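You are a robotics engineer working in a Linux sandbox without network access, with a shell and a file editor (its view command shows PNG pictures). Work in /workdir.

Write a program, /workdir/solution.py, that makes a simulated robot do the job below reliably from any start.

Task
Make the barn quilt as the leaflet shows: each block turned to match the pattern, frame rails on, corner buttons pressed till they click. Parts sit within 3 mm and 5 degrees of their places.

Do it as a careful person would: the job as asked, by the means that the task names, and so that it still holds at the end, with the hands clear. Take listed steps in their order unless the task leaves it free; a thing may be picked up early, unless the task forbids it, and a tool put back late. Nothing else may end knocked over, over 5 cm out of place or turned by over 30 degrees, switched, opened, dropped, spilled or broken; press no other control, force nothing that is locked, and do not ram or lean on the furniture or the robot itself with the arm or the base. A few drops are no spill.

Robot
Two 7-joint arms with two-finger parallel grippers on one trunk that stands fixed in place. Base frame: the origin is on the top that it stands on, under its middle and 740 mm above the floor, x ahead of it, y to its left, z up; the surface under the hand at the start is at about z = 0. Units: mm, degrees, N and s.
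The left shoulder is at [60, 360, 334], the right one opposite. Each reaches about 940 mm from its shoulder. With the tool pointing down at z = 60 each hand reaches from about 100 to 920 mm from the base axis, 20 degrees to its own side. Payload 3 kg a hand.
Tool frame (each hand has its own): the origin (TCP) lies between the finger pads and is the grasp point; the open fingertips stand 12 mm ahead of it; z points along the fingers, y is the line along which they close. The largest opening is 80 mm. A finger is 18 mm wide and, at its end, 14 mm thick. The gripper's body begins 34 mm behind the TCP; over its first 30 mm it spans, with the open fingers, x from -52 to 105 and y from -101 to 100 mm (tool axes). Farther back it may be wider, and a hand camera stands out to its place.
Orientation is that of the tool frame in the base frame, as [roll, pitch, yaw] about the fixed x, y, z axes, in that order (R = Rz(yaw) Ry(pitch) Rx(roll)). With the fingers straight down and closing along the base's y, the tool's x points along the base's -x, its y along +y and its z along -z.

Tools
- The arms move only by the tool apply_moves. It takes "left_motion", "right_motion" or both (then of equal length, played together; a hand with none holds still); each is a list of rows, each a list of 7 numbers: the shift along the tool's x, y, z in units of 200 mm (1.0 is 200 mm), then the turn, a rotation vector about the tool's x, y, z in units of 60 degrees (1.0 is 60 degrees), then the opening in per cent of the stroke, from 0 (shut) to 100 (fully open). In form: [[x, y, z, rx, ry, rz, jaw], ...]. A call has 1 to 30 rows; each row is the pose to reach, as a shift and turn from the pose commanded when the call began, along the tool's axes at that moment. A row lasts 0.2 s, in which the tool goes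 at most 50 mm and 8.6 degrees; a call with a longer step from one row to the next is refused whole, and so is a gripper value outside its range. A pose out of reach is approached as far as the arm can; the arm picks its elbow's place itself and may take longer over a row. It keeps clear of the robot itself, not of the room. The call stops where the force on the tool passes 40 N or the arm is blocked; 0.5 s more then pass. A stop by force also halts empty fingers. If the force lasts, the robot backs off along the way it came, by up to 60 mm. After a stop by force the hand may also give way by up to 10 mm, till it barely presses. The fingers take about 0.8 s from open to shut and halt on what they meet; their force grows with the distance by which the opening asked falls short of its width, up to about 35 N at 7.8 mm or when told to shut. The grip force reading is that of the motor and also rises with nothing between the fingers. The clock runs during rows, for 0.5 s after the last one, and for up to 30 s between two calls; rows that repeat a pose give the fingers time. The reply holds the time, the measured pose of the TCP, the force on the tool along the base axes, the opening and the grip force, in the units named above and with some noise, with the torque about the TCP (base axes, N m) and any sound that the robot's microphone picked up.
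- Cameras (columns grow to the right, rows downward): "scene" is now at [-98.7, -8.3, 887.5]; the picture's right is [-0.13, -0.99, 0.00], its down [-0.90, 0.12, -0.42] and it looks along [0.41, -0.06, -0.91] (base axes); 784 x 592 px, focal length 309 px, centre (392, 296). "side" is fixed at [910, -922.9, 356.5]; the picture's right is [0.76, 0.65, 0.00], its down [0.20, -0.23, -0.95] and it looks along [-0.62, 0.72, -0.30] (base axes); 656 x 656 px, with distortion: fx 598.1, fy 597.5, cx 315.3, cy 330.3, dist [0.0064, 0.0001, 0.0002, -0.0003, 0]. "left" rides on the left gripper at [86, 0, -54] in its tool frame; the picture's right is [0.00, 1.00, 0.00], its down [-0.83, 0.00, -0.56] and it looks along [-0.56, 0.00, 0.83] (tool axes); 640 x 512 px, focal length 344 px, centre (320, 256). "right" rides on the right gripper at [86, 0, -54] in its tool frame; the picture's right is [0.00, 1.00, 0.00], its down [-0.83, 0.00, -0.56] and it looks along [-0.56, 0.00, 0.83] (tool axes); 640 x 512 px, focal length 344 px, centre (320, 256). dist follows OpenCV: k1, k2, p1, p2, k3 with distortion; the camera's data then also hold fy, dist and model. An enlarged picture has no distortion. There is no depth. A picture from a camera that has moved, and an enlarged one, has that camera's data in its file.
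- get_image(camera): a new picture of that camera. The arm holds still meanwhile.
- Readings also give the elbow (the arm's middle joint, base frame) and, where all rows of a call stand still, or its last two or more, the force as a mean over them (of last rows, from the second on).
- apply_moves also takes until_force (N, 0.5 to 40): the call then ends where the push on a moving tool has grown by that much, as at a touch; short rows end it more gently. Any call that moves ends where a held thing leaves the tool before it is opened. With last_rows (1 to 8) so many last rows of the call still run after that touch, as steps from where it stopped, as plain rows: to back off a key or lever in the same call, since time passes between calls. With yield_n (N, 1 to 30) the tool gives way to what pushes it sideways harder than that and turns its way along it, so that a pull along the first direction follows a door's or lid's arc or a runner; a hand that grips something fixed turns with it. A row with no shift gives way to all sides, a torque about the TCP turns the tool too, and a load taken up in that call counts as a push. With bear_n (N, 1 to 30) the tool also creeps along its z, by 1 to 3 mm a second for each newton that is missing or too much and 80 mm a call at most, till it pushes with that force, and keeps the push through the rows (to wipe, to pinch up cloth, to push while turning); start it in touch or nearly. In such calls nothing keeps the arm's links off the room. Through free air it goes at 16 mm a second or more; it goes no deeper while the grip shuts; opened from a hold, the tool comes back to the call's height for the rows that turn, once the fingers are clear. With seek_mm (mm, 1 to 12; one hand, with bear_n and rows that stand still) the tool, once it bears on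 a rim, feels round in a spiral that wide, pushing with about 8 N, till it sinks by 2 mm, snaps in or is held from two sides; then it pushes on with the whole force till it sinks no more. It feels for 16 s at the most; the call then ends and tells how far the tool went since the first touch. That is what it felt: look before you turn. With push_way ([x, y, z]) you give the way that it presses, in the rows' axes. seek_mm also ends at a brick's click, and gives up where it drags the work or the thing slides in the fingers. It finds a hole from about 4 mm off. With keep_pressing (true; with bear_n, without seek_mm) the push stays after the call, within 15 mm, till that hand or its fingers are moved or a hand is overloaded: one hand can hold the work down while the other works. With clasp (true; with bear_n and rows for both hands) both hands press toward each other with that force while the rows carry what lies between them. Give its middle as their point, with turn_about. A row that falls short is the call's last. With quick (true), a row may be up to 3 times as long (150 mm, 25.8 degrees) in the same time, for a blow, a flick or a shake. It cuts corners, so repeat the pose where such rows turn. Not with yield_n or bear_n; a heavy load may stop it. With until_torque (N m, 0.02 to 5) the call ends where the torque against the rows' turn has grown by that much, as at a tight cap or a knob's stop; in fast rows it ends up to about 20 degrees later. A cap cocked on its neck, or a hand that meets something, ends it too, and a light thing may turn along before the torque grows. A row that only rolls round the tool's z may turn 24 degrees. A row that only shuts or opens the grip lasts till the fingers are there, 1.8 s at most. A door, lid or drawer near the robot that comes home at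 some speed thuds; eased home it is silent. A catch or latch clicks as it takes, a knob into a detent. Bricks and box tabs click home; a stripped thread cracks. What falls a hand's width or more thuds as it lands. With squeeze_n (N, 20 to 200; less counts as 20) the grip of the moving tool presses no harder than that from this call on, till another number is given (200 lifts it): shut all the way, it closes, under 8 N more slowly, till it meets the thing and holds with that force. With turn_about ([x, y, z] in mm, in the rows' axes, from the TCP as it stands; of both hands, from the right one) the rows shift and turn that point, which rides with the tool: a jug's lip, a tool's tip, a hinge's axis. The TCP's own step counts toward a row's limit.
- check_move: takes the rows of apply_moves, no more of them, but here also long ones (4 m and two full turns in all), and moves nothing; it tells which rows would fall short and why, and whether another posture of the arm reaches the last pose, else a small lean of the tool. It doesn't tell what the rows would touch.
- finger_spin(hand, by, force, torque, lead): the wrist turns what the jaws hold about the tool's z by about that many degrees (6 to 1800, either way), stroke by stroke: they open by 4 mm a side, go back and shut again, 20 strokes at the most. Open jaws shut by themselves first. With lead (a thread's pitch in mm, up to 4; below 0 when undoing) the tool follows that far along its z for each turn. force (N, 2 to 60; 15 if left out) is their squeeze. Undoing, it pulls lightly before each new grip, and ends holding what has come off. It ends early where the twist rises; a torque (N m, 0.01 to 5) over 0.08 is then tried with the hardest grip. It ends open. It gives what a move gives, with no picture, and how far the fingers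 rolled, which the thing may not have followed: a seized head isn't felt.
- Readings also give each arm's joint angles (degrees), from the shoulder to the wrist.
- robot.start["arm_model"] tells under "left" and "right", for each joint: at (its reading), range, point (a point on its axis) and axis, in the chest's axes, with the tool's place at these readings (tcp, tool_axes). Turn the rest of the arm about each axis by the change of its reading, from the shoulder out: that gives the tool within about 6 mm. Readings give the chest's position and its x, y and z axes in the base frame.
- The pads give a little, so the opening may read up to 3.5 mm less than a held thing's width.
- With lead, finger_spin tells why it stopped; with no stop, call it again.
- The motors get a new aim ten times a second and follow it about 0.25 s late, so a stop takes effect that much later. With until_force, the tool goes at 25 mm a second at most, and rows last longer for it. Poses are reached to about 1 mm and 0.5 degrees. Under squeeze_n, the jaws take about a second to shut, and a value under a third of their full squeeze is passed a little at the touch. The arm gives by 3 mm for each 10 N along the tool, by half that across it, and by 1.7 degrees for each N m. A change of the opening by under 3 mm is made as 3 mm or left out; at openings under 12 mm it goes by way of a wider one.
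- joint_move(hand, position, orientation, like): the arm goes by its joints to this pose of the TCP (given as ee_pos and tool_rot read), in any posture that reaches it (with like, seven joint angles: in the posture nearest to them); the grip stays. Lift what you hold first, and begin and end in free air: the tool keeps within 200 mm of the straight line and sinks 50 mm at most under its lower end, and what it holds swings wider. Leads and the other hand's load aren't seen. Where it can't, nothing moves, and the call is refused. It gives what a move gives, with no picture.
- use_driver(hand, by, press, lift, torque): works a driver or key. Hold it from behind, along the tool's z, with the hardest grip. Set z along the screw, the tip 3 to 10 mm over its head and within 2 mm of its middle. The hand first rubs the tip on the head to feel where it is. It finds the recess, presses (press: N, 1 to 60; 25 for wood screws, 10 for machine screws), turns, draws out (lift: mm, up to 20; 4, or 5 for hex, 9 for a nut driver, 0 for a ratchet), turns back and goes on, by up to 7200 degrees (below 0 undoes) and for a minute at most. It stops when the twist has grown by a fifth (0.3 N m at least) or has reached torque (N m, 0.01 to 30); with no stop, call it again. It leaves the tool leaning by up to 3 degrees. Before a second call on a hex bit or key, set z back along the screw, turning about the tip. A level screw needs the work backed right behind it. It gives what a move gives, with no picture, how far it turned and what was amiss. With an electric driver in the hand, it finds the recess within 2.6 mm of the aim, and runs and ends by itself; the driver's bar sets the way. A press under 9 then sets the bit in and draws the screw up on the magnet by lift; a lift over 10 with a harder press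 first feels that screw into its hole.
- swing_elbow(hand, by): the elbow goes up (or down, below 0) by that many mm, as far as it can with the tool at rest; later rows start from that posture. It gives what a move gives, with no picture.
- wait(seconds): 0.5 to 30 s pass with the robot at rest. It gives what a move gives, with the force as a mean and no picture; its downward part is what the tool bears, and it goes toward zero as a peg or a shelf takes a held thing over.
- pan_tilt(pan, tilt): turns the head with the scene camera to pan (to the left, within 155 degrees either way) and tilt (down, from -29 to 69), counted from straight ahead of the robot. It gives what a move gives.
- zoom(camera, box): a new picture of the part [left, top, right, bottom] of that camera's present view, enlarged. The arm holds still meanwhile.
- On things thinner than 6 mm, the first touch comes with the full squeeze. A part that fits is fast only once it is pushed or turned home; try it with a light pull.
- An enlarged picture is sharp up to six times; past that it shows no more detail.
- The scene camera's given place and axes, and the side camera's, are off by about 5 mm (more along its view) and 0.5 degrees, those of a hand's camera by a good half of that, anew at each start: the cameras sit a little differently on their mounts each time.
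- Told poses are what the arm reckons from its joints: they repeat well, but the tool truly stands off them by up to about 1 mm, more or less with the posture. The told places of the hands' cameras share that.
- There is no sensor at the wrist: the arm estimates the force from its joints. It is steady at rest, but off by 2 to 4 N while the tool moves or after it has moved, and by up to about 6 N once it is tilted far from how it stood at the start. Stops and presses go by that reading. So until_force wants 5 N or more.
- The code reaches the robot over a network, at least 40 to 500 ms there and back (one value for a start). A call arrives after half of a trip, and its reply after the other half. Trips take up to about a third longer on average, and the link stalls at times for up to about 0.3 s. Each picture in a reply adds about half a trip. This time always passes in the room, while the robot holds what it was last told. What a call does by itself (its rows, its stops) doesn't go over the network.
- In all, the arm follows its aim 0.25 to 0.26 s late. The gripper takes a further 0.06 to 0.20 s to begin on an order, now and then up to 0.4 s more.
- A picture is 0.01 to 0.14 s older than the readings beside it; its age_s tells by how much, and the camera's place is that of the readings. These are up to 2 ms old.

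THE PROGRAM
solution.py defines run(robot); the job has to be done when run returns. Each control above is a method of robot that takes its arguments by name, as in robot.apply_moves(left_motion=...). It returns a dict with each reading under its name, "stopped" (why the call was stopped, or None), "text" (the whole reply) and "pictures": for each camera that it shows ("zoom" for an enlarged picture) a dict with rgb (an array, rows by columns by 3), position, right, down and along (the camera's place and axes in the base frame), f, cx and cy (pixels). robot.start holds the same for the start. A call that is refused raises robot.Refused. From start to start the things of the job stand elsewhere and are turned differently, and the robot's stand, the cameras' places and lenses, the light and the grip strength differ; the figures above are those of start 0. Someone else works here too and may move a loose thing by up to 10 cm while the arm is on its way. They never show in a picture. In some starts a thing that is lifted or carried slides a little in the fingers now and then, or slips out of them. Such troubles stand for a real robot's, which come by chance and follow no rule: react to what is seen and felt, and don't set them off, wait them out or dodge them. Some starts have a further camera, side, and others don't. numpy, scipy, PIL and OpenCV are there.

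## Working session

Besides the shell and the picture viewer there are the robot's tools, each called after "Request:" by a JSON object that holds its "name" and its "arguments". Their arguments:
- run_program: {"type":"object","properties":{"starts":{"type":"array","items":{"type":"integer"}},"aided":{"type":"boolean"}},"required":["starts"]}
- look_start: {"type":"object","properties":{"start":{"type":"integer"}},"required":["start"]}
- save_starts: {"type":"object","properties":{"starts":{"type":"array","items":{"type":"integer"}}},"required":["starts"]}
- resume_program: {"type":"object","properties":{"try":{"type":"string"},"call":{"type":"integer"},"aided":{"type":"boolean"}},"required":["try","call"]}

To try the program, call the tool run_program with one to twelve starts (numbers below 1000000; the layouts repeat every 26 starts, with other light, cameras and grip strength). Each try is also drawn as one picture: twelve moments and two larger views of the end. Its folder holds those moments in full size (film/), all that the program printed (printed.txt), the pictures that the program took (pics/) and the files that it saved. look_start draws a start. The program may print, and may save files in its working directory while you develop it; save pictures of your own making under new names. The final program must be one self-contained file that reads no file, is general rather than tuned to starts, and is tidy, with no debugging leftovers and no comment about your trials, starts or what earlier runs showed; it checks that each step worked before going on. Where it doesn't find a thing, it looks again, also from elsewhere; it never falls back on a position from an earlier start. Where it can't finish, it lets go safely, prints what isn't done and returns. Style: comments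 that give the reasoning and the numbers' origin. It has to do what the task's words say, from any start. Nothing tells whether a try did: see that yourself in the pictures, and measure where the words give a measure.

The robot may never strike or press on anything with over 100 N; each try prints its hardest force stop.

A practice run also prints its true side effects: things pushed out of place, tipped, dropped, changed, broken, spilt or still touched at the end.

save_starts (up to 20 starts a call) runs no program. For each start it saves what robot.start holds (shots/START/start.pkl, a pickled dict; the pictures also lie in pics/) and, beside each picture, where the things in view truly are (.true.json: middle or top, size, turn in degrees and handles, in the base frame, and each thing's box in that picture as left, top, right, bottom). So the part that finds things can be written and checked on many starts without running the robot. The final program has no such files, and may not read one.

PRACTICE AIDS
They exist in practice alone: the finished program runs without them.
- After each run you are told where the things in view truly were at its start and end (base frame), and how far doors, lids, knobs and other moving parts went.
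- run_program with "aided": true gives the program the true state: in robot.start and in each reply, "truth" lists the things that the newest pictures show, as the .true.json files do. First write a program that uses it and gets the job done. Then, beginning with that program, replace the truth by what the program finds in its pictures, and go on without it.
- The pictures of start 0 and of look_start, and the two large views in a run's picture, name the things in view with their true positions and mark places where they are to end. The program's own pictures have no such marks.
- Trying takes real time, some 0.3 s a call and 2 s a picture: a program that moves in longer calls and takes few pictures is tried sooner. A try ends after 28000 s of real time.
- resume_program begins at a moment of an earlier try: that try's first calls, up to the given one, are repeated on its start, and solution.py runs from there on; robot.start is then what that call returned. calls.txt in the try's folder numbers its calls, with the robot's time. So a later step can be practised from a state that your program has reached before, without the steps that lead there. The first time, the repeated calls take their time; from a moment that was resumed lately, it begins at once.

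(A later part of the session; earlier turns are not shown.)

View /tmp/o.png

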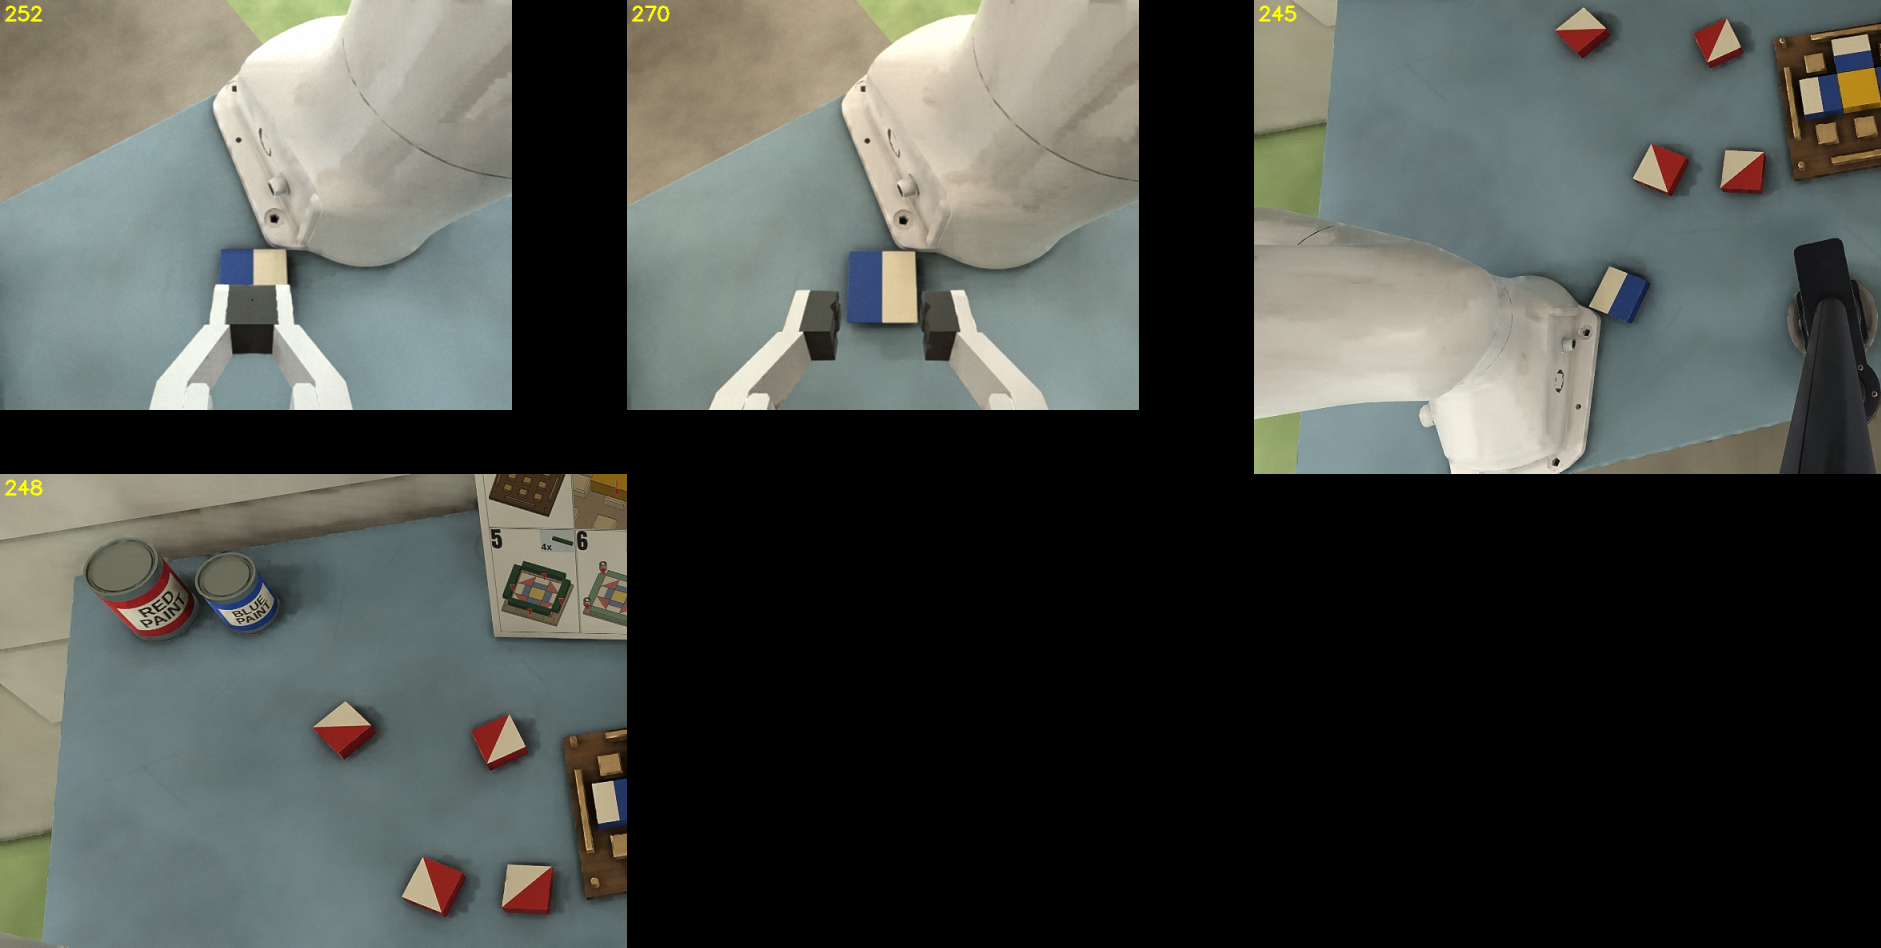

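```bash
cd /workdir && cat > /tmp/t17.py <<'EOF'
exec(open('/workdir/dev/real.py').read())
R=Run('015_start44')
for k in (253,254,271,272,288,289,297,298,314,315,323,324,340,341,366,367):
    n,kw,r=R.L[k];h='left' if 'left_motion' in kw else 'right';T=R.tool(k,h);w=r[h+'_width']
    P=apply(T,finger_points(w));rad=np.hypot(*(P[:,:2]-SHOULDERS['left']).T);j=rad.argmin()
    B=apply(T,HAND_UNDERSIDE);rb=np.hypot(*(B[:,:2]-SHOULDERS['left']).T);jb=rb.argmin()
    print(k,h,r[h+'_contact_force'],r[h+'_moment'],'finger r',rad[j].round(1),P[j]-[60,360,0],finger_points(w)[j],'body r',rb[jb].round(1),B[jb]-[60,360,0])
print(json.dumps(pickle.load(open('/workdir/shots/0/start.pkl','rb'))['arm_model'],default=str)[:600])
EOF
python /tmp/t17.py; grep -l "robot's body" runs/*/calls.txt | head
```

```text
253 right [-1.3, -13.8, 2.1] [0.32, 0.16, 0.12] finger r 98.6 [ 47.27 -86.56 122.61] [ 9.   47.75 12.  ] body r 105.5 [  15.62 -104.34  232.22]
254 right [-2.4, -10.2, -5.1] [-0.28, 0.25, 0.35] finger r 98.4 [ 41.04 -89.47 112.22] [ 9.   47.75 12.  ] body r 109.4 [   9.83 -108.92  221.68]
271 left [-8.5, -12.7, -2.4] [0.03, 0.06, -0.34] finger r 98.6 [ 48.41 -85.89 122.62] [ 9.   47.75 12.  ] body r 104.5 [  16.62 -103.14  232.28]
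272 left [0.9, -2.8, 0.1] [-0.13, 0.36, -0.26] finger r 100.4 [ 47.68 -88.31 114.84] [ 9.   46.25 12.  ] body r 109.2 [  17.18 -107.83  224.06]
288 right [-2.1, -13.4, 3.7] [0.13, 0.0, 0.22] finger r 98.4 [ 47.14 -86.37 123.31] [ 9.  47.5 12. ] body r 105.1 [  15.62 -103.94  232.92]
289 right [0.5, -3.2, -2.0] [0.03, 0.2, 0.19] finger r 98.5 [ 44.01 -88.11 116.31] [ 9.   47.25 12.  ] body r 108.4 [  13.2  -107.61  225.73]
297 left [-2.2, -6.8, -0.9] [0.03, 0.31, -0.47] finger r 100.3 [ 52.18 -85.68 122.46] [ 9.  48.4 12. ] body r 105.5 [  19.76 -103.63  232.01]
298 left [-1.1, -1.2, -0.8] [-0.13, 0.44, -0.3] finger r 100.3 [ 52.17 -85.71 122.46] [ 9.  48.6 12. ] body r 106.0 [  19.91 -104.15  232.04]
314 right [-0.8, -11.3, 3.2] [0.16, 0.07, 0.12] finger r 98.7 [ 47.48 -86.56 122.45] [ 9.  47.6 12. ] body r 105.2 [  16.14 -103.98  232.17]
315 right [1.7, -6.5, 0.4] [0.08, 0.27, 0.2] finger r 99.1 [ 43.98 -88.83 114.68] [ 9. 46. 12.] body r 107.8 [  13.96 -106.88  224.21]
323 left [-1.0, -7.7, -0.5] [-0.09, 0.31, -0.56] finger r 99.8 [ 51.73 -85.32 122.88] [ 9.   48.25 12.  ] body r 104.9 [  19.67 -103.02  232.53]
324 left [-3.9, -8.8, 6.9] [0.19, 0.16, -0.35] finger r 99.7 [ 50.9  -85.7  121.07] [ 9. 48. 12.] body r 106.2 [  18.87 -104.56  230.47]
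340 right [0.5, -11.7, 3.2] [0.16, 0.13, 0.17] finger r 98.8 [ 47.91 -86.45 122.33] [ 9.   47.75 12.  ] body r 105.1 [  16.82 -103.77  232.17]
341 right [0.9, -7.0, -0.7] [-0.18, 0.26, 0.26] finger r 98.3 [ 44.05 -87.93 113.29] [ 9. 48. 12.] body r 108.3 [  13.11 -107.46  222.88]
366 right [-0.7, -13.8, 3.1] [0.16, 0.15, 0.0] finger r 98.2 [ 47.91 -85.7  122.78] [ 9.   47.75 12.  ] body r 104.5 [  16.56 -103.19  232.53]
367 right [-4.6, -12.1, -8.9] [-0.36, 0.27, 0.18] finger r 98.5 [ 40.53 -89.76 109.79] [ 9.  47.6 12. ] body r 109.0 [  10.04 -108.57  219.51]
{"left": {"at": [33.46, 22.2, -0.15, 91.79, 0.05, 66.03, 33.26], "range": [[-164.0, 164.0], [-99.0, 99.0], [-164.0, 164.0], [6.0, 174.0], [-164.0, 164.0], [-33.0, 179.0], [-209.0, 119.0]], "point": [[60.0, 360.0, 0.0], [60.0, 360.0, 0.0], [159.6, 294.2, 292.6], [223.4, 252.3, 261.5], [544.7, 41.2, 180.7], [544.7, 41.2, 180.7], [618.2, -7.1, 73.7]], "axis": [[0.0, 0.0, -1.0], [0.5513, 0.8343, 0.0], [-0.3152, 0.2083, -0.9259], [0.5493, 0.8356, 0.001], [-0.7637, 0.5016, 0.4065], [0.549, 0.8358, 0.0002], [0.0001, -0.0004, 1.0]], "slides": [false, false, false, false, false, false, false], "tcp": [
```

```bash
cd /workdir && . dev/f.sh; f 015_start39 408 440; python dev/calls.py 015_start39 412-421 | cut -c1-250; echo; f 015_start32 500 660 | grep -v "held counts\|miss\|share\|press" ; python dev/stops.py 015_start37 | cut -c1-250; grep "^6 " /tmp/fake_trouble.txt; grep -v "^held counts\|^miss\|^down\|^press\|^share" dev/sim/6.txt | sed -n 20,45p | cut -c1-160
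```

```text
[410] share 1.0
[410] 569 s: a frame rail is in place
[419] 582 s: the fingers met something on the way down
[430] worth 0.92 0.83 [(0.99, 0), (0.77, 99), (0.56, 38)]
[430] socket 0.82 0.99 0.21
[430] stray frame rail (array([ 540.3, -443.6,   -0.2]), 0.21, 49.38)
413 get_image right
414 apply r 1 576.3 [540.7, -444.4, 123.3] [-180  -30 -130] [  12   19  -15 -125  -22  123    8] w 36.0 F [0.5, 0.0, -1.6] 
415 apply r 2 577.4 [541.0, -443.3, 52.8] [-179  -30 -130] [  11   29  -14 -124  -21  131   10] w 36.0 F [0.2, 1.3, -0.5] 
417 get_image right
418 check_move every row is in reach
419 apply r 8 581.6 [539.7, -443.3, 27.2] [-179  -30 -130] [  11   32  -14 -123  -21  134   11] w 36.0 F [1.2, 0.8, -0.2] stopped in row 8 (right hand): the force on the tool changed by as much as was asked; the commanded pose now lies on the row's l
420 apply r 3 582.9 [539.0, -443.5, 122.0] [-179  -29 -130] [  11   19  -15 -126  -22  124    8] w 36.0 F [1.4, 0.3, -2.3] 
421 apply r 1 583.9 [539.1, -443.5, 122.1] [-179  -29 -130] [  12   19  -15 -126  -22  124    8] w 30.0 F [1.5, 0.5, -2.7] 

[511] 684 s: a part has slipped out of the fingers
[523] worth 0.89 0.79 [(0.97, 1), (0.73, 95), (0.62, 35)]
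[523] socket 0.94 0.98 0.84
[523] stray frame rail (array([ 235.3, -619. ,   -0.1]), 0.84, -3.63)
[543] down 25.86 25.77 [0.8, 1.1, 1.1]
[551] 745 s: a frame rail is in place
[562] 759 s: a part has slipped out of the fingers
[575] worth 1.59 1.57 [(0.99, 89)]
[575] socket 0.37 0.98 90.78
[575] stray corner button (array([ 464.3, -337.9,   11.9]), 90.78, 109.16)
[591] 810 s: the right hand has set a corner button aside
[602] worth 1.42 1.36 [(0.74, 5)]
[602] socket 0.87 0.29 5.08
[602] stray corner button (array([331.5, -14.7,  31.3]), 174.91, 93.88)
[618] 854 s: the right hand has set a corner button aside
[629] worth 1.51 1.47 [(0.87, 90)]
[629] socket 0.57 1.14 89.62
[629] stray corner button (array([255.8, -19.5,  11.9]), 89.62, -177.53)
[644] 897 s: the right hand has set a corner button aside
[655] worth 1.42 1.32 [(0.81, 4)]
[655] socket 0.85 1.10 3.69
[655] stray corner button (array([332.1, -18.1,  -0.5]), 3.69, 88.73)
015_start37 390 apply_moves None stops so far: 1, the hardest at 40 N | stopped in row 1 (right hand): the force on the tool passed its limit at 40 N (the readings are from after the
6 FAIL2 t=603 cpu=35 e=0.3  ['fell corner button 50->32', 'fell yellow block 35->24', 'fell blue striped block 50->24'] #1 a part has slipped out of fingers, #2 corner button does not sit in its , Rc, SLIDE, #5 a part has slipped out of fingers, #6 fingers met something on way down, Ry, #10 a part has slipped out of fingers, #11
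stray yellow block (array([ 346.09, -194.7 ,   23.97]), np.float64(0.37066211519907505), np.float64(-88.23744024065479))
STEP 7
196 s: the right hand has set a yellow block aside
STEP 8
226 s: a yellow block is in place
STEP 9
257 s: a blue striped block is in place
STEP 10
276 s: a part has slipped out of the fingers
worth 0.9520165585089476 0.8429272201729237 [(np.float64(0.95), 0)]
stray blue striped block (array([ 396.24, -193.33,   23.85]), np.float64(0.3338021758175687), np.float64(1.7076742348894978))
STEP 11
309 s: the blue striped block does not sit in its place
323 s: the board is not where it was
339 s: the board is not where it was
355 s: the board is not where it was
372 s: the board is not where it was
388 s: the board is not where it was
404 s: the board is not where it was
420 s: the board is not where it was
436 s: the board is not where it was
452 s: the board is not where it was
468 s: the board is not where it was
484 s: the board is not where it was
501 s: the board is not where it was
517 s: the board is not where it was
```

```bash
cd /workdir && cat > /tmp/t18.py <<'EOF'
exec(open('/workdir/dev/sim.py').read().split("if __name__")[0])
np.set_printoptions(suppress=True,precision=1,linewidth=200)
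job,a=snap(6,11);f=job.rig.robot
_tb=Map.track_board
def tb(m,v):
    b=m.board.T.copy()
    try: r=_tb(m,v)
    finally: print('track',b[:2,3],yaw_of(b).round(1),'->',m.board.T[:2,3],yaw_of(m.board.T).round(1),'true',f.board.T[:2,3],yaw_of(f.board.T).round(1),[p.filled for p in m.board.places[:5]],[p.filled for p in f.board.places[:5]])
    return r
Map.track_board=tb
try: _step(job,*a)
except Setback as e: print(e)
im=[f.last]
try: job.recover()
except Setback as e: print(e)
cv2.imwrite('/tmp/o.png',np.hstack(im+[f.last])[:,:,::-1])
EOF
python /tmp/t18.py
```

```text
press 9 13.100000000000001 [0, 0, 0] True
press 20 13.100000000000001 [0, 0, 0] True
press 20 13.100000000000001 [0, 0, 0] True
press 20 13.100000000000001 [0, 0, 0] True
track [ 346.4 -195.1] 1.9 -> [ 346.4 -195. ] 1.9 true [ 346.3 -195.1] -88.0 [np.True_, np.False_, np.True_, False, False] [True, False, False, True, False]
share 0.8333333333333334
the blue striped block does not sit in its place
track [ 346.4 -195. ] 1.9 -> [ 346.4 -195. ] 1.9 true [ 346.3 -195.1] -88.0 [np.True_, False, np.True_, False, False] [True, False, False, True, False]
the board is not where it was
```

View /tmp/o.png

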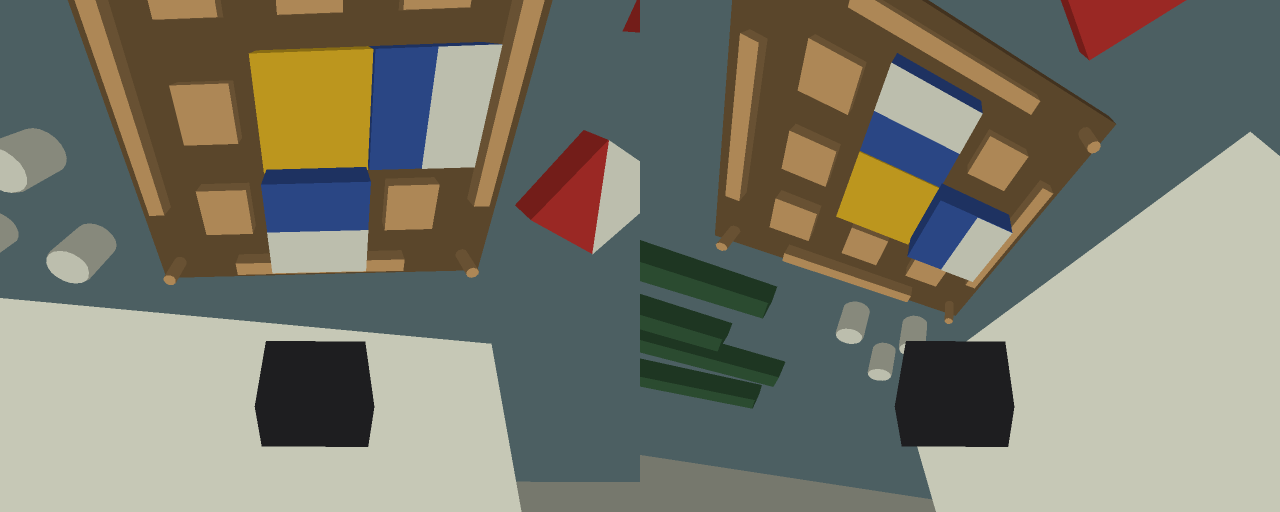

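```bash
cd /workdir && grep -n "BOARD_FACE\|BASE_RADIUS\|BASE_TOP\|BASE_CENTRES\|BASE_PLATE" src/*.py | cut -c1-150 && cat src/d_vision.py
```

```text
src/b_kit.py:109:BOARD_FACE = lattice(*[np.linspace(-94, 94, 9)] * 2, [BOARD_TOP])
src/d_vision.py:315:    points = [BOARD_FACE, around]
src/d_vision.py:316:    tables = [votes(len(BOARD_FACE), others=1.0 if filled else -1.0, wood=1.0, table=-1.0), votes(len(around), wood=-1.0, table=1.
src/e_room.py:16:BASE_RADIUS, BASE_TOP = 112.0, 158.0
src/e_room.py:17:BASE_PLATE_RADIUS = 102.0      # the white plate under each arm
src/e_room.py:39:        view.hide(circle(BASE_PLATE_RADIUS, 0, 15) + [*SHOULDERS[hand], 0])
src/f_plan.py:10:BASE_CENTRES = np.vstack([BALL_CENTRE[BALL_LINK == 0] + [*at, 0] for at in SHOULDERS.values()])
src/f_plan.py:68:                np.minimum(self.room.clearance(load), ball_gaps(load, BASE_CENTRES, BASE_RADII) - 3)]
src/f_plan.py:70:            gaps.append(outside(np.linalg.norm(wrist[..., :2] - at, axis=-1) - BASE_RADIUS, wrist[..., 2] - BASE_TOP) - KEPT_OFF)
src/h_map.py:56:        elif not best and (not board.seated() or (views[0].labels_at(apply(board.T, BOARD_FACE)) == TABLE).sum() > 8):
src/h_map.py:71:            return (view.labels_at(apply(T, BOARD_FACE)) == label).sum()
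src/h_map.py:73:        in_view = len(BOARD_FACE) - face_shows(board.T, UNSEEN)
src/h_map.py:169:        blind &= ball_gaps(self.nodes, BASE_CENTRES, BASE_RADII) > 10


# ------------------------------------------------------------------------------------ vision

# Colour classes by log(R/G) and log(B/G) less those of the table, which takes out the cast of
# camera and light: the middle of each class and its spread.
HUES = np.array([(0, 0, 0.07), (0.19, -0.11, 0.08), (0.44, -0.45, 0.11), (0.42, -1.5, 0.22),
                 (1.45, -0.12, 0.25), (-0.26, 0.58, 0.14), (-0.31, -0.42, 0.12)], np.float32)


class Camera:
    """What has been learnt about one camera: its true mount and how it shows the table."""

    def __init__(self):
        self.mount = np.eye(4)      # the true pose in the frame of the told one
        self.calibrated = False
        self.table_hue = None

    def label(self, rgb):
        logs = np.log(rgb + 6)
        hue = np.dstack([logs[..., 0] - logs[..., 1], logs[..., 2] - logs[..., 1]])
        self.follow_table(hue[::4, ::4][rgb[::4, ::4, 1] > 60])
        hue -= self.table_hue
        misfit = [((hue[..., 0] - a) ** 2 + (hue[..., 1] - b) ** 2) / spread ** 2 for a, b, spread in HUES]
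        return np.argmin(misfit, 0).astype(np.uint8)

    def follow_table(self, hues):
        """Of the pale colours the table's is the bluest; later pictures only correct it."""
        if self.table_hue is None:
            pale = hues[np.abs(hues).max(1) < 0.42]
            bluish = pale[:, 1] - pale[:, 0]
            self.table_hue = np.median(pale[bluish >= np.percentile(bluish, 88)], 0)
        for _ in range(2):
            table = hues[np.linalg.norm(hues - self.table_hue, axis=1) < 0.08]
            if len(table) > 1500:
                self.table_hue = np.median(table, 0)


class View:
    """A picture with its camera's pose and the colour class of each pixel."""

    def __init__(self, picture, camera):
        axes = np.c_[picture["right"], picture["down"], picture["along"]]
        self.told = pose(picture["position"], Rotation.from_matrix(axes).as_matrix())
        self.camera, self.focal = camera, picture["f"]
        self.centre = np.array([picture["cx"], picture["cy"]]) - 0.5      # pixel centres at whole numbers
        self.rgb = cv2.GaussianBlur(picture["rgb"].astype(np.float32), (0, 0), 0.8)
        self.labels = camera.label(self.rgb)

    @property
    def T(self):
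        return self.told @ self.camera.mount

    def local(self, points):
        T = self.T
        return (points - T[:3, 3]) @ T[:3, :3]

    def pixels(self, local):
        return self.centre + self.focal * local[..., :2] / np.maximum(local[..., 2:], 1)

    def read(self, pixels):
        height, width = self.labels.shape
        u, v = np.rint(pixels[..., 0]).astype(int), np.rint(pixels[..., 1]).astype(int)
        inside = (u >= 0) & (u < width) & (v >= 0) & (v < height)
        return np.where(inside, self.labels[v * inside, u * inside], UNSEEN)

    def labels_at(self, points):
        return self.read(self.pixels(self.local(points)))

    def paint(self, points, label):
        """Give a class to what the convex hull of these points covers."""
        local = self.local(points)
        local = local[local[:, 2] > 10]
        if len(local) > 2:
            hull = cv2.convexHull(np.rint(np.clip(self.pixels(local), -2e4, 2e4)).astype(np.int32))
            cv2.fillConvexPoly(self.labels, hull, int(label))

    def hide(self, points):
        self.paint(points, UNSEEN)

    def sketch(self, T, pieces):
        """The view as it would be if it showed nothing but a thing at pose T."""
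        view = copy.copy(self)
        view.labels = np.full_like(self.labels, BACKGROUND)
        for corners, colour in pieces:
            view.paint(apply(T, corners), colour)
        return view

    def hide_balls(self, centres, radii):
        for centre, radius in zip(centres, radii):
            sight = centre - self.T[:3, 3]
            distance = np.linalg.norm(sight)
            if distance > 1.1 * radius:
                across = np.linalg.svd(sight[None])[2][1:]
                rim = circle(radius * distance / np.sqrt(distance ** 2 - radius ** 2), 0, sides=14)
                self.hide(centre + rim[:, :2] @ across)

    def without(self, solids):
        """This view with some more things hidden."""
        view = copy.copy(self)
        view.labels = self.labels.copy()
        for points in solids:
            view.hide(points)
        return view


def outline_points(view, T, corners):
    """Points 5 px apart along the outline of a convex solid (in its frame), and the outward normals."""
    local = view.local(apply(T, corners))
    if local[:, 2].min() < 5:
        return np.zeros((0, 3)), np.zeros((0, 2))
    pixels = view.pixels(local)
    hull = cv2.convexHull(pixels.astype(np.float32), returnPoints=False)[:, 0]
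    first, second = hull, np.roll(hull, -1)
    sides = pixels[second] - pixels[first]
    lengths = np.hypot(*sides.T)
    counts = np.clip(lengths // 5, lengths > 1.5, 60).astype(int)
    side = np.repeat(np.arange(len(hull)), counts)
    share = (np.arange(len(side)) - (np.cumsum(counts) - counts)[side] + 0.5) / counts[side]
    points = corners[first[side]] + share[:, None] * (corners[second] - corners[first])[side]
    return points, sides[side, ::-1] * [1, -1] / lengths[side, None]


def find_edges(view, pixels, normals, inner, outer, span):
    """Along each normal, the strongest step from the inner to the outer class within span pixels.
    Gives the offsets, and where a step was found and where it could have been seen."""
    offsets = np.arange(-span - 5, span + 6)
    line = (pixels[:, None] + offsets[:, None] * normals[:, None]).astype(np.float32)
    labels = view.read(line)
    rgb = cv2.remap(view.rgb, line[..., 0], line[..., 1], cv2.INTER_LINEAR)
    within = labels == np.where(inner == PALE, WOOD, inner)[:, None]
    beyond = np.where((outer == BACKGROUND)[:, None], ~within & (labels != UNSEEN), labels == outer[:, None])

    def window(values, *shifts):
        return sum(values[:, 5 + k:6 + k + 2 * span] for k in shifts)

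    fits = window(within.astype(int), -4, -3, -2) + window(beyond.astype(int), 2, 3, 4) == 6
    before, after = window(rgb, -3, -2, -1), window(rgb, 1, 2, 3)
    contrast = np.log((before + 18) / (after + 18))
    strength = fits * np.where(((inner == PALE) & (outer == WOOD))[:, None], contrast.mean(2) - 0.1, np.abs(contrast).max(2))
    rows, best = np.arange(len(line)), strength.argmax(1)
    profile = (rgb * (before - after)[rows, best][:, None]).sum(2)
    slope = profile[:, :-2] - profile[:, 2:]
    peak = best + 2 + slope[rows[:, None], best[:, None] + np.arange(2, 7)].argmax(1)
    a, b, c = (slope[rows, peak + k] for k in (-1, 0, 1))
    fraction = np.clip(0.5 * (a - c) / np.minimum(a - 2 * b + c, -1e-3), -1, 1)
    visible = (labels[:, span + 1:span + 10] != UNSEEN).all(1)
    return offsets[peak + 1] + fraction, strength[rows, best] > 0.1, visible


class Edges:
    """The edges that a view shows within span mm of those in a sketch of a thing at pose T."""

    def __init__(self, view, T, pieces, span):
        sketch = view.sketch(T, pieces)
        pieces = [piece for piece in pieces if piece[1] != UNSEEN]
        traced = [outline_points(view, T, corners) for corners, _ in pieces]
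        points, normals = (np.vstack(column) for column in zip(*traced))
        inner = np.repeat([colour for _, colour in pieces], [len(each) for each, _ in traced])
        local = view.local(apply(T, points))
        pixels = view.pixels(local)
        outer = sketch.read(pixels + 3 * normals)
        keep = (sketch.read(pixels - 1.5 * normals) == inner) & (sketch.read(pixels + 1.5 * normals) == outer)
        keep &= (outer != inner) & (outer != UNSEEN) & (outer != PALE) & (view.read(pixels) != UNSEEN)
        self.view, self.visible, self.scale = view, 0, 1.0
        self.points, self.normals, self.targets = points[:0], normals[:0], pixels[:0]
        if keep.any():
            self.scale = view.focal / np.median(local[keep, 2])
            self.span = int(np.clip(span * self.scale, 2, 40))
            offsets, found, visible = find_edges(view, pixels[keep], normals[keep], inner[keep], outer[keep], self.span)
            self.visible = max(visible.sum(), found.sum())
            self.points, self.normals = points[keep][found], normals[keep][found]
            self.targets = pixels[keep][found] + offsets[found, None] * self.normals

    def misfit(self, T):
        """The misses in pixels, and their change with a step of the thing and of the camera."""
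        local = self.view.local(apply(T, self.points))
        miss = ((self.targets - self.view.pixels(local)) * self.normals).sum(1)
        gain = np.c_[self.normals, -(self.normals * local[:, :2]).sum(1) / local[:, 2]] * self.view.focal / local[:, 2:]
        in_thing = gain @ self.view.T[:3, :3].T @ T[:3, :3]
        return miss, np.c_[in_thing, np.cross(self.points, in_thing)], -np.c_[gain, np.cross(local, gain)]


def misfits(edges, T):
    return [np.concatenate(column) for column in zip(*(each.misfit(T) for each in edges))]


def weights(miss, scale):
    """Cauchy weights; neighbouring points share their errors, so each counts as 1.5 px uncertain."""
    return 1 / (1 + (miss / scale) ** 2) / 1.5 ** 2


def doubt(shifts, turns):
    """The weights of a prior with these standard deviations in mm and degrees."""
    return np.diag(1 / np.r_[shifts, np.radians(turns)] ** 2)


class Fit:
    """The pose near a guess at which a thing's outlines lie on the edges in some views.
    share: the part of the visible outline that was found; spread: the doubt left in each axis."""

    def __init__(self, views, guess, pieces, prior, spans=(6, 3, 1.5)):
        self.T = guess
        for span in spans:
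            edges = [Edges(view, self.T, pieces, span) for view in views]
            for scale in np.maximum(0.5, span * edges[0].scale * np.array([0.5, 0.25, 0.12, 0.06])):
                miss, J, _ = misfits(edges, self.T)
                weighted = J.T * weights(miss, scale)
                normal = weighted @ J + prior
                self.T = self.T @ nudge(np.linalg.solve(normal, weighted @ miss - prior @ step_of(inverse(guess) @ self.T)))
        self.count = int((np.abs(misfits(edges, self.T)[0]) < 1.5).sum())
        self.visible = sum(each.visible for each in edges)
        self.share = self.count / max(self.visible, 12)
        self.spread = np.sqrt(np.diag(np.linalg.inv(normal)))


def calibrate(camera, views, board, area):
    """Fit the camera's mount and the level board's pose to views of it from several sides.  The
    board is within an area; if it was moved between the views, the later ones count."""
    loose, starts = doubt([8, 8, 5], [1, 1, 4]), []
    for view in views:
        rough = find_board(view, board, area)
        fit = Fit([view], rough.T if rough else board.T, board.pieces(view), loose, (14, 8, 4, 2))
        if fit.share > 0.5:
            starts = [(other, T) for other, T in starts if gap(T, fit.T) < 15] + [(view, fit.T)]
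    if len(starts) < 2:
        return False
    edges = [Edges(view, T, board.pieces(view), 1.2) for view, T in starts]
    # The arm's own error is common to all points of a view, so the pictures tell far less than
    # their many points suggest.  To match that, the mount gets a seventh of its told doubt.
    prior = np.zeros((12, 12))
    prior[:6, :6] = doubt([50, 50, 0.002], [0.002, 0.002, 20])
    prior[6:, 6:] = doubt([0.4, 0.4, 0.6], [0.04] * 3)
    first = board.T = levelled(starts[0][1])
    for scale in (20, 20, 10, 5, 3, 3):
        miss, of_board, of_camera = misfits(edges, board.T)
        J = np.c_[of_board, of_camera]
        weighted = J.T * weights(miss, scale)
        drift = np.r_[step_of(inverse(first) @ board.T), step_of(camera.mount)]
        step = np.linalg.solve(weighted @ J + prior, weighted @ miss - prior @ drift)
        board.T, camera.mount = board.T @ nudge(step[:6]), camera.mount @ nudge(step[6:])
    camera.calibrated = True
    return True


def votes(count, **worth):
    """A table of what each colour class is worth at each of count points."""
    table = np.full((count, UNSEEN + 1), worth.pop("others", 0.0), np.float32)
    table[:, UNSEEN] = 0
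    for name, value in worth.items():
        table[:, {"table": TABLE, "white": WHITE, "wood": WOOD}[name]] = value
    return table


def best_turns(view, points, table, centres, yaws):
    """For a pattern of points put level at each centre: the best mean vote and its yaw."""
    turned = (apply(turn(2, yaws), points) @ view.T[:3, :3]).astype(np.float32)
    origins = view.local(centres).astype(np.float32)
    chunks = np.array_split(origins, 1 + len(origins) * turned.size // 1500000)
    scores = np.concatenate([table[np.arange(len(points)), view.read(view.pixels(c[:, None, None] + turned))].mean(2)
                             for c in chunks])
    return scores.max(1), yaws[scores.argmax(1)]


def pattern(kind):
    """A part's top has to show its colours, and no table may show where its foot is."""
    top = votes(len(kind.top), others=-1.0)
    top[np.arange(len(top)), kind.top_colours] = 1
    foot = votes(len(kind.foot), table=-1.0, white=float(kind.patch is not None))
    foot[:, kind.colour] = 1
    return np.r_[kind.top, kind.foot], np.r_[top, foot]


def grid_over(polygon, stride):
    """A level grid over a convex polygon's bounds, and which of its nodes lie inside."""
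    low, high = polygon.min(0), polygon.max(0)
    nodes = np.dstack(np.meshgrid(np.arange(low[0], high[0], stride), np.arange(low[1], high[1], stride), [0.0]))
    inside = np.zeros(nodes.shape[:2], np.uint8)
    cv2.fillConvexPoly(inside, cv2.convexHull(np.int32((polygon - low) / stride)), 1)
    return nodes, inside > 0


def opened(mask, size):
    return cv2.morphologyEx(mask.astype(np.uint8), cv2.MORPH_OPEN, np.ones((size, size)))


LYING_LEVEL = doubt([10, 10, 0.5], [0.2, 0.2, 10])


def find_parts(view, kind, area, z=0.0):
    """The parts of a kind that lie the right way up at height z within a convex area."""
    nodes, inside = grid_over(area, 3.0)
    labels = view.labels_at(nodes + [0, 0, z + kind.height])
    seeds = cv2.dilate(opened(labels == kind.colour, 3), np.ones((3, 3))) > 0
    centres = nodes[seeds & inside & (labels != TABLE)] + [0, 0, z]
    if not len(centres):
        return []
    yaws = np.zeros(1) if kind.round else np.arange(0, kind.period, 4.0 if kind is RAIL else 9.0)
    scores, yaws = best_turns(view, *pattern(kind), centres, yaws)
    found = []
    while scores.max() > 0.5:
        k = scores.argmax()
        guess = flat(*centres[k, :2], yaws[k], z)
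        scores[(np.abs(apply(inverse(guess), centres)[:, :2]) < kind.half + 0.7 * kind.half[1]).all(1)] = 0
        fit = Fit([view], guess, kind.pieces, LYING_LEVEL, (12, 6, 2))
        if fit.share > 0.55 and fit.count > 13 and fit.spread[:2].max() < 3 and all(gap(fit.T, T) > 15 for T in found):
            found.append(flat(*fit.T[:2, 3], yaw_of(fit.T), z))
    return found


def find_board(view, board, area):
    """The fit of the board within a convex area, or None; its yaw is taken nearest the last one."""
    around = apply(QUARTERS, lattice([BOARD_HALF + 12], np.linspace(-90, 90, 7), [0])).reshape(-1, 3)
    filled = [place for place in board.places if place.filled]
    points = [BOARD_FACE, around]
    tables = [votes(len(BOARD_FACE), others=1.0 if filled else -1.0, wood=1.0, table=-1.0), votes(len(around), wood=-1.0, table=1.0)]
    for place in filled:
        some = slice(0, len(place.kind.top), 4)
        points.append(apply(place.on_board, place.kind.top[some]))
        tables.append(pattern(place.kind)[1][some])
    nodes, inside = grid_over(area, 7.0)
    covered = ~np.isin(view.labels_at(nodes + [0, 0, BOARD_TOP]), (TABLE, UNSEEN))
    centres = nodes[inside & (cv2.blur(np.float32(covered), (15, 15)) > 0.6)]
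    if not len(centres):
        return None
    scores, yaws = best_turns(view, np.vstack(points), np.vstack(tables), centres, yaw_of(board.T) + np.arange(-45, 45, 5.0))
    k = scores.argmax()
    guess = flat(*centres[k, :2], yaws[k])
    in_view = (view.labels_at(apply(guess, np.vstack(points))) != UNSEEN).mean()
    fit = Fit([view], guess, board.pieces(view), doubt([10, 10, 2], [0.3, 0.3, 5]), (10, 6, 3, 1.5))
    return fit if scores[k] > max(0.15, 0.45 * in_view) and fit.share > 0.35 else None


STRAY_SIGHT = 240.0      # a part that fell is looked at from this far


def with_news(view, kind, known):
    """A copy of a view in which NEW is added to the class of each pixel that has a colour of this
    kind of part where none of the known parts accounts for it."""
    marked = view.without([])
    for colour in {kind.colour, *kind.top_colours}:
        rest = view.without([part.corners() for part in known if part.kind.colour == colour] +
                            [apply(part.T, part.kind.patch) for part in known if colour == WHITE and part.kind.patch is not None])
        marked.labels[opened(rest.labels == colour, 4) > 0] += NEW
    return marked


def find_stray(views, kind, area, ground):
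    """The pose of a part that may lie any way on the ground, from views marked by with_news; or
    None.  A crowd of poses is bred to cover the new pixels, and the best is fitted to the edges."""
    nodes, inside = grid_over(area, 5.0)
    nodes = (nodes[inside][:, None] + lattice([0], [0], (8, 18, 28, 38, 48))).reshape(-1, 3)
    labels = np.array([view.labels_at(nodes) for view in views])
    support = (labels >= NEW).sum(0) - 2 * (labels == TABLE).sum(0) - 9 * (ground.over(nodes) < 0)
    if support.max() < 1:
        return None
    colours, rows = kind.colours_at(kind.skin), np.arange(len(kind.skin))
    table = np.full((len(rows), 2 * NEW), -1.0)
    table[:, UNSEEN], table[rows, colours], table[rows, colours + NEW] = 0, 0.2, 1
    middle = shift(z=kind.height / 2)

    def worth(poses):
        """About 1 for a part whose top shows as it should; less if it floats or is sunk in something."""
        points, normals = apply(poses, kind.skin), kind.normals @ np.swapaxes(poses[:, :3, :3], 1, 2)
        total = np.zeros(len(poses))
        for view in views:
            sight = view.T[:3, 3] - points
            distance = np.linalg.norm(sight, axis=2, keepdims=True)
            shown = np.maximum((normals * sight / distance ** 3).sum(2), 0) * STRAY_SIGHT ** 2
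            shown *= (ground.over(points + 5 * sight / distance) > 0) & (ground.over(points + 15 * sight / distance) > 0)
            total += (shown * table[rows, view.labels_at(points)]).sum(1)
        height = ground.over(apply(poses @ middle, 0.85 * apply(inverse(middle), kind.skin)))
        return total / len(views) / kind.half.prod() - np.clip(-height, 0, 4).mean(1) / 2 - np.maximum(height.min(1) - 4, 0) / 30

    count = 2400
    crowd = turn(2, RANDOM.uniform(0, 360, count)) @ turn(1, RANDOM.choice((0, 0, 15, 30, 90, 90, 180), count))
    crowd = crowd @ turn(2, 90 * RANDOM.integers(4, size=count))
    crowd[:, :3, 3] = RANDOM.choice(nodes[support == support.max()], count)
    crowd = crowd @ inverse(middle)
    levers = np.array([kind.half[1], kind.half[0], kind.half[0]])
    for size in np.geomspace(8, 0.7, 16):      # mm; the turns move the ends by as much
        best = crowd[np.argsort(-worth(crowd))[:int(12 * size)]]
        steps = np.tile(np.eye(4), (700, 1, 1))
        steps[:, :3, 3] = RANDOM.normal(0, 0.6 * size, (700, 3))
        steps[:, :3, :3] = Rotation.from_rotvec(RANDOM.normal(0, size, (700, 3)) / levers).as_matrix()
        crowd = np.r_[best, RANDOM.choice(best, 700) @ middle @ steps @ inverse(middle)]
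    plain = [view.without([]) for view in views]
    for view in plain:
        view.labels %= NEW
    # A rail is nearly as high as it is wide, so only its edges tell how it is rolled.
    roll = np.degrees(np.arctan2(best[0, 2, 1], best[0, 2, 2]))
    starts = best[0] @ middle @ turn(0, [-roll, 90 - roll, 0] if kind is RAIL else [0]) @ inverse(middle)
    fits = [Fit(plain, T, kind.pieces, doubt([3, 3, 3], [6, 6, 6]), (5, 3, 1.5, 1)) for T in starts]
    fit = max(fits, key=lambda fit: fit.share + 0.1 * (lean_of(fit.T) < 30))
    bred, fitted = worth(np.array([best[0], fit.T]))
    print("worth", bred, fitted, [(round(fit.share, 2), round(lean_of(fit.T))) for fit in fits])
    if bred < 0.25 or fit.share < 0.35:
        return None
    return right_way_up(plain, kind, fit.T if fitted > 0.75 * bred else best[0])      # hidden edges mislead a fit


def right_way_up(views, kind, T):
    """A part without a pattern has the same outline upside down; its socket, a dark spot in the
    middle of the underside, tells which it is.  With neither face in view the top is taken to be up."""
    if kind.patch is not None:
        return T
    flipped = T @ shift(z=kind.height) @ turn(0, 180)
    facing, k, view = max(((U[:3, 2] @ sight / np.linalg.norm(sight), k, view) for k, U in enumerate((T, flipped))
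                           for view in views for sight in [view.T[:3, 3] - U[:3, 3]]), key=lambda option: option[0])
    shown, other = (T, flipped) if k == 0 else (flipped, T)
    points = np.r_[circle(1.5, kind.height, sides=6), lattice((-2, 0, 2), np.array([-1, 1]) * (kind.half[1] - 4), [kind.height])]
    pixels = np.float32(view.pixels(view.local(apply(shown, points))))
    light = cv2.remap(view.rgb, pixels[None, :, 0], pixels[None, :, 1], cv2.INTER_LINEAR)[0].sum(1)
    print("socket", facing, np.median(light[:6]) / max(np.median(light[6:]), 1), lean_of(shown))
    return other if facing > 0.3 and np.median(light[:6]) < 0.8 * np.median(light[6:]) else shown
```

```bash
cd /workdir && cat > /tmp/e6.py <<'EOF'
exec(open('/workdir/dev/sub.py').read())
sub('e_room.py','''# The robot keeps its hands out of a cylinder of this radius and height round each arm's base.
BASE_RADIUS, BASE_TOP = 112.0, 158.0
''','''# To the touch of a hand each arm's base is a cylinder of this size, though it looks slimmer.
BASE_RADIUS, BASE_TOP = 100.0, 158.0
''')
sub('e_room.py','''def hide_robot(''','''def off_bases(points, spare):
    radius = np.linalg.norm(points[..., None, :2] - np.array(list(SHOULDERS.values())), axis=-1).min(-1)
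    return outside(radius - BASE_RADIUS - spare, points[..., 2] - BASE_TOP)


def hide_robot(''')
sub('f_plan.py','''# The robot's own check lets the hand camera come 14 mm nearer to a base than its ball would.
''','''# The robot keeps a hand's body 12 mm off the bases, but lets its camera 14 mm nearer than the ball.
''')
sub('f_plan.py','''    def gaps(self, q, load):''','''    def load_gaps(self, tool, load):
        points = apply(tool, load)
        return np.min([self.room.clearance(points), ball_gaps(points, BASE_CENTRES, BASE_RADII) - 3, off_bases(points, 5)], 0)

    def gaps(self, q, load):''')
s=open('/workdir/src/f_plan.py').read()
a=s.index('        moving, wrist, load = balls');b=s.index('        gaps += [pose_distance(tool, T)')
sub('f_plan.py',s[a:b],'''        moving, wrist = balls[..., MOVING, :], balls[..., WRIST, :]
        gaps = [np.minimum(self.room.clearance(moving), ball_gaps(moving, *self.other) - 18) - BALL_RADIUS[MOVING],
                ball_gaps(wrist, balls[..., SHOULDER, :], BALL_RADIUS[SHOULDER]) - BALL_RADIUS[WRIST] - 12,
                # The robot won't fold its forearm to within about 22 mm of the shoulder.
                ball_gaps(balls[..., FOREARM, :], balls[..., ROOT, :], BALL_RADIUS[ROOT]) - BALL_RADIUS[FOREARM] - 28,
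                balls[..., LIMB, 2] - BALL_RADIUS[LIMB] - 45,
                off_bases(wrist, 12) - KEPT_OFF,
                self.load_gaps(tool, load)]
''')
sub('f_plan.py','''def stud_grasps():''','''def grips(part, aside):
    """The widths by which to grip a part, each with its grasps.  A block whose faces the fingers
    can't get at is set aside by two opposite corners."""
    half, grasps = part.stance()[1], list(part_grasps(part, aside))
    yield 2 * half[1], grasps
    if aside and part.kind in (CENTRE, STRIPED, TRIANGLE) and not part.toppled():
        yield 2 * np.hypot(*half[:2]) - 1, [(turn(2, 45) @ grasp, cost) for grasp, cost in grasps if gap(grasp, shift()) < 1]


def stud_grasps():''')
s=open('/workdir/src/f_plan.py').read()
a=s.index('def picks(');b=s.index('def carry_way(')
sub('f_plan.py',s[a:b],'''def finger_room(motion, ground, tools, opening):
    """What the open hand has to spare at each of these poses."""
    return np.minimum(ground.headroom(tools, hand_points(opening)) - 0.5, motion.load_gaps(tools, finger_points(opening)).min(-1))


def picks(motion, ground, T, width, grasps, plays=(20, 12, 7)):
    """Those grasps of a thing at T that have room and reach: (cost, grasp, opening, posture).
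    The fingers are opened by the widest play that fits."""
    poses, costs = (np.array(column) for column in zip(*grasps))
    openings = np.minimum(width + np.array(plays), STROKE)
    fits = np.array([finger_room(motion, ground, T @ poses, opening) > 0 for opening in openings])
    keep, narrow = np.flatnonzero(fits.any(0)), fits.argmax(0)
    postures, awkward = motion.solve(T @ poses[keep], finger_points(openings[-1])[::2])
    return [(costs[k] + extra + 2 * narrow[k], poses[k], openings[narrow[k]], q)
            for k, q, extra in zip(keep, postures, awkward) if extra < np.inf]


''')
sub('f_plan.py','''def plan_transfer(motion, ground, parts, goals, aside, posture, worst):
    """The simplest way to bring one of these like parts to one of the goals, which are
    (pose, cost, place), for an arm that now stands in a given posture; or None.  At the goal
    the arm's awkwardness may not pass worst."""
    width, grasps = 2 * parts[0].stance()[1][1], list(part_grasps(parts[0], aside))
''','''def plan_transfer(motion, ground, parts, grip, goals, aside, posture, worst):
    """The simplest way to bring one of these like parts to one of the goals, which are
    (pose, cost, place), for an arm that now stands in a given posture; or None.  At the goal
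    the arm's awkwardness may not pass worst."""
    width, grasps = grip
''')
sub('i_job.py','''        return plan_transfer(self.motion(hand), ground, parts, goals, aside, self.rig.posture(hand), worst)
''','''        plans = (plan_transfer(self.motion(hand), ground, parts, grip, goals, aside, self.rig.posture(hand), worst)
                 for grip in grips(parts[0], aside))
        return next(filter(None, plans), None)
''')
sub('i_job.py','''        if self.map.ground([thing]).headroom(grip, hand_points(plan.opening - 3)) < -1:
''','''        if finger_room(self.motion(hand), self.map.ground([thing]), grip, plan.opening - 3) < -1.5:
''')
sub('i_job.py','''        rig.move(hand, plan.approach)''','''        rig.move(hand, plan.approach, stride=20)''')
sub('i_job.py','''self.rig.move(hand, way_out[0][-2::-1])''','''self.rig.move(hand, way_out[0][-2::-1], stride=20)''')
sub('i_job.py','''other, self.rig.refused[hand], under_way)''','''other, self.rig.refused[hand] + self.rig.struck, under_way)''')
sub('g_rig.py','''# poses that the robot would not take
''','''# poses that the robot would not take
        self.struck = []      # poses at which a hand ran into something; they are never tried again
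''')
sub('g_rig.py','''                self.refused[hand] += [min(poses, key=lambda T: pose_distance(T, tool)), poses[-1]]
''','''                shunned = self.struck if self.reading["stopped"] else self.refused[hand]
                shunned += [min(poses, key=lambda T: pose_distance(T, tool)), poses[-1]]
''')
sub('b_kit.py','''BOARD_FACE = lattice(*[np.linspace(-94, 94, 9)] * 2, [BOARD_TOP])
''','''BOARD_FACE = lattice(*[np.linspace(-94, 94, 9)] * 2, [BOARD_TOP])
BOARD_RIM = BOARD_FACE[np.abs(BOARD_FACE).max(1) == 94]
''')
sub('h_map.py','''        def face_shows(T, label):
            return (view.labels_at(apply(T, BOARD_FACE)) == label).sum()

        in_view = len(BOARD_FACE) - face_shows(board.T, UNSEEN)
        gone = face_shows(board.T, TABLE) > 3
''','''        def bared(T):
            """A board that was moved bares the table along its rim first."""
            return (view.labels_at(apply(T, BOARD_RIM)) == TABLE).sum() > 2

        in_view, gone = (view.labels_at(apply(board.T, BOARD_FACE)) != UNSEEN).sum(), bared(board.T)
''')
sub('h_map.py','''fit.count > 20 and face_shows(fit.T, TABLE) < 3),''','''fit.count > 20 and not bared(fit.T)),''')
sub('i_job.py','''        self.free_hands()
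        if self.in_doubt:
''','''        self.free_hands()
        if self.map.stale:
            self.map.survey(self.head_views())
        if self.in_doubt:
''')
sub('i_job.py','''                self.find_near(kind, point)
        if self.map.stale:
            self.map.survey(self.head_views())
''','''                self.find_near(kind, point)
''')
sub('../dev/diag.py',"""    for h,at in SHOULDERS.items(): g['keep'+h[0]]=outside(np.linalg.norm(w[:,:2]-at,axis=-1)-BASE_RADIUS,w[:,2]-BASE_TOP)-KEPT_OFF
""","""    g['keepl']=off_bases(w,12)-KEPT_OFF;g['loadcyl']=off_bases(l,5)
""")
sub('../dev/fake.py',"""d=0 if p.kind.round else wrap(heading(T)-yaw_of(p.T),90);p.T=p.T@turn(2,d);L=inverse(T)@p.T;L[1,3]=0
                    s.held[h]=(p,L);s.w[h]=2*p.kind.half[1]-.6;return""","""d=0 if p.kind.round else wrap(heading(T)-yaw_of(p.T),90);dg=abs(d)>38;p.T=p.T@turn(2,0 if dg else d);L=inverse(T)@p.T;L[1,3]=0
                    if dg: s.log.append('corners')
                    s.held[h]=(p,L);s.w[h]=67.5 if dg else 2*p.kind.half[1]-.6;return""")
sub('../dev/fake.py',"""deep=-P[:,2].min()
""","""deep=max(-P[:,2].min(),-off_bases(P[:62],-1).min())
""")
EOF
python /tmp/e6.py && bash dev/build.sh && timeout 400 bash dev/par.sh 18 13; TROUBLE=1 timeout 200 bash dev/par.sh 6
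```

```text
2442 solution.py
13 OK t=672 cpu=60 e=0.4   Rc, SLIDE, Ry, Rb, Rr 
18 FAIL4 t=210 cpu=91 e=0.9   #5 no blue striped block can be reach, #24 not done: 1 x blue striped block,  
6 OK t=940 cpu=73 e=1.8  ['fell corner button 50->32', 'fell yellow block 35->24', 'fell blue striped block 50->24', 'fell frame rail 26->24'] #1 a part has slipped out of fingers, #2 corner button does not sit in its , Rc, SLIDE, #5 a part has slipped out of fingers, #6 fingers met something on way down, Ry, #10 a part has slip
```

```bash
cd /workdir && cat > /tmp/t13.py <<'EOF'
exec(open('/workdir/dev/sim.py').read().split("if __name__")[0])
np.set_printoptions(suppress=True,precision=1,linewidth=200)
job,a=snap(18,5)
part=job.map.loose(STRIPED)[0];print(part.T[:3,3],yaw_of(part.T))
g=job.map.ground([part])
spots=job.map.free_spots(part,'right',())
for w,G in grips(part,True):
  for h in ['right','left']:
    m=job.motion(h);P=sorted(picks(m,g,part.T,w,G),key=lambda t:t[0]);n=0
    poses=np.array([x for x,c in G]);fr=finger_room(m,g,part.T@poses,min(w+7,80))
    print(w,h,len(G),(fr>0).sum(),fr.max(),len(P))
    if not P and (fr>0).any():
        pp=part.T@poses[fr>0];best(m,pp,finger_points(w+7)[::2],[(int(heading(x)),int(180-lean_of(x))) for x in pp],5)
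    for c,gr,op,q in P[:8]:
        T=part.T@gr;e=m.way_out(q,T,finger_points(op)[::2],g)
        ok=e and sum(bool(carry_way(m,g,q,part,w,gr,s[0])) for s in spots[::9])
        print('  ',h,round(c,1),np.int32(T[:3,3]),int(heading(T)),int(180-lean_of(T)),op,np.int32(q),'out' if e else '-',ok)
EOF
python /tmp/t13.py
```

```text
[ 83.9 238.8   0. ] 57.09683947489726
49.0 right 280 0 -0.2265183408875231 0
49.0 left 280 0 -0.2265183408875231 0
68.29646455628166 right 56 28 12.500000000000002 0
    right (-77, 51) -45 -4 [  65   39   19 -117  159  155   40] {'keepl': (-4, [82, 246, 133])}
    right (-77, 51) -45 -4 [  65   39   20 -117  159  155   40] {'keepl': (-4, [82, 246, 138])}
    right (102, 26) -45 -16 [  96   38   -1 -115   91  176  -52] {'room': (-1, [21, 41, 426]), 'other': (4, [10, 213, 253]), 'keepl': (-16, [81, 247, 101])}
    right (102, 26) 80 -17 [  28   60   50 -116 -103  156   95] {'keepl': (-17, [82, 247, 96])}
    right (-77, 41) -45 -23 [  72   40   15 -110  156  169   48] {'other': (0, [78, 264, 130]), 'keepl': (-23, [78, 264, 130])}
68.29646455628166 left 56 28 12.500000000000002 0
    left (-77, 51) 0 -4 [ -78   16    0 -166    0  131  -45] {'keepl': (-4, [82, 246, 138])}
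    left (-77, 51) 0 -4 [ -78   18    0 -165    0  131  -45] {'keepl': (-4, [82, 246, 133])}
    left (102, 26) -80 -17 [  79  -34 -150 -154  146  204   -4] {'keepl': (-17, [81, 247, 96])}
    left (102, 26) -80 -17 [  64  -38 -134 -158  129  210   13] {'keepl': (-17, [82, 247, 100])}
    left (-77, 41) 0 -22 [-139   18   46 -171  -31  136  -23] {'keepl': (-22, [78, 264, 135])}
```

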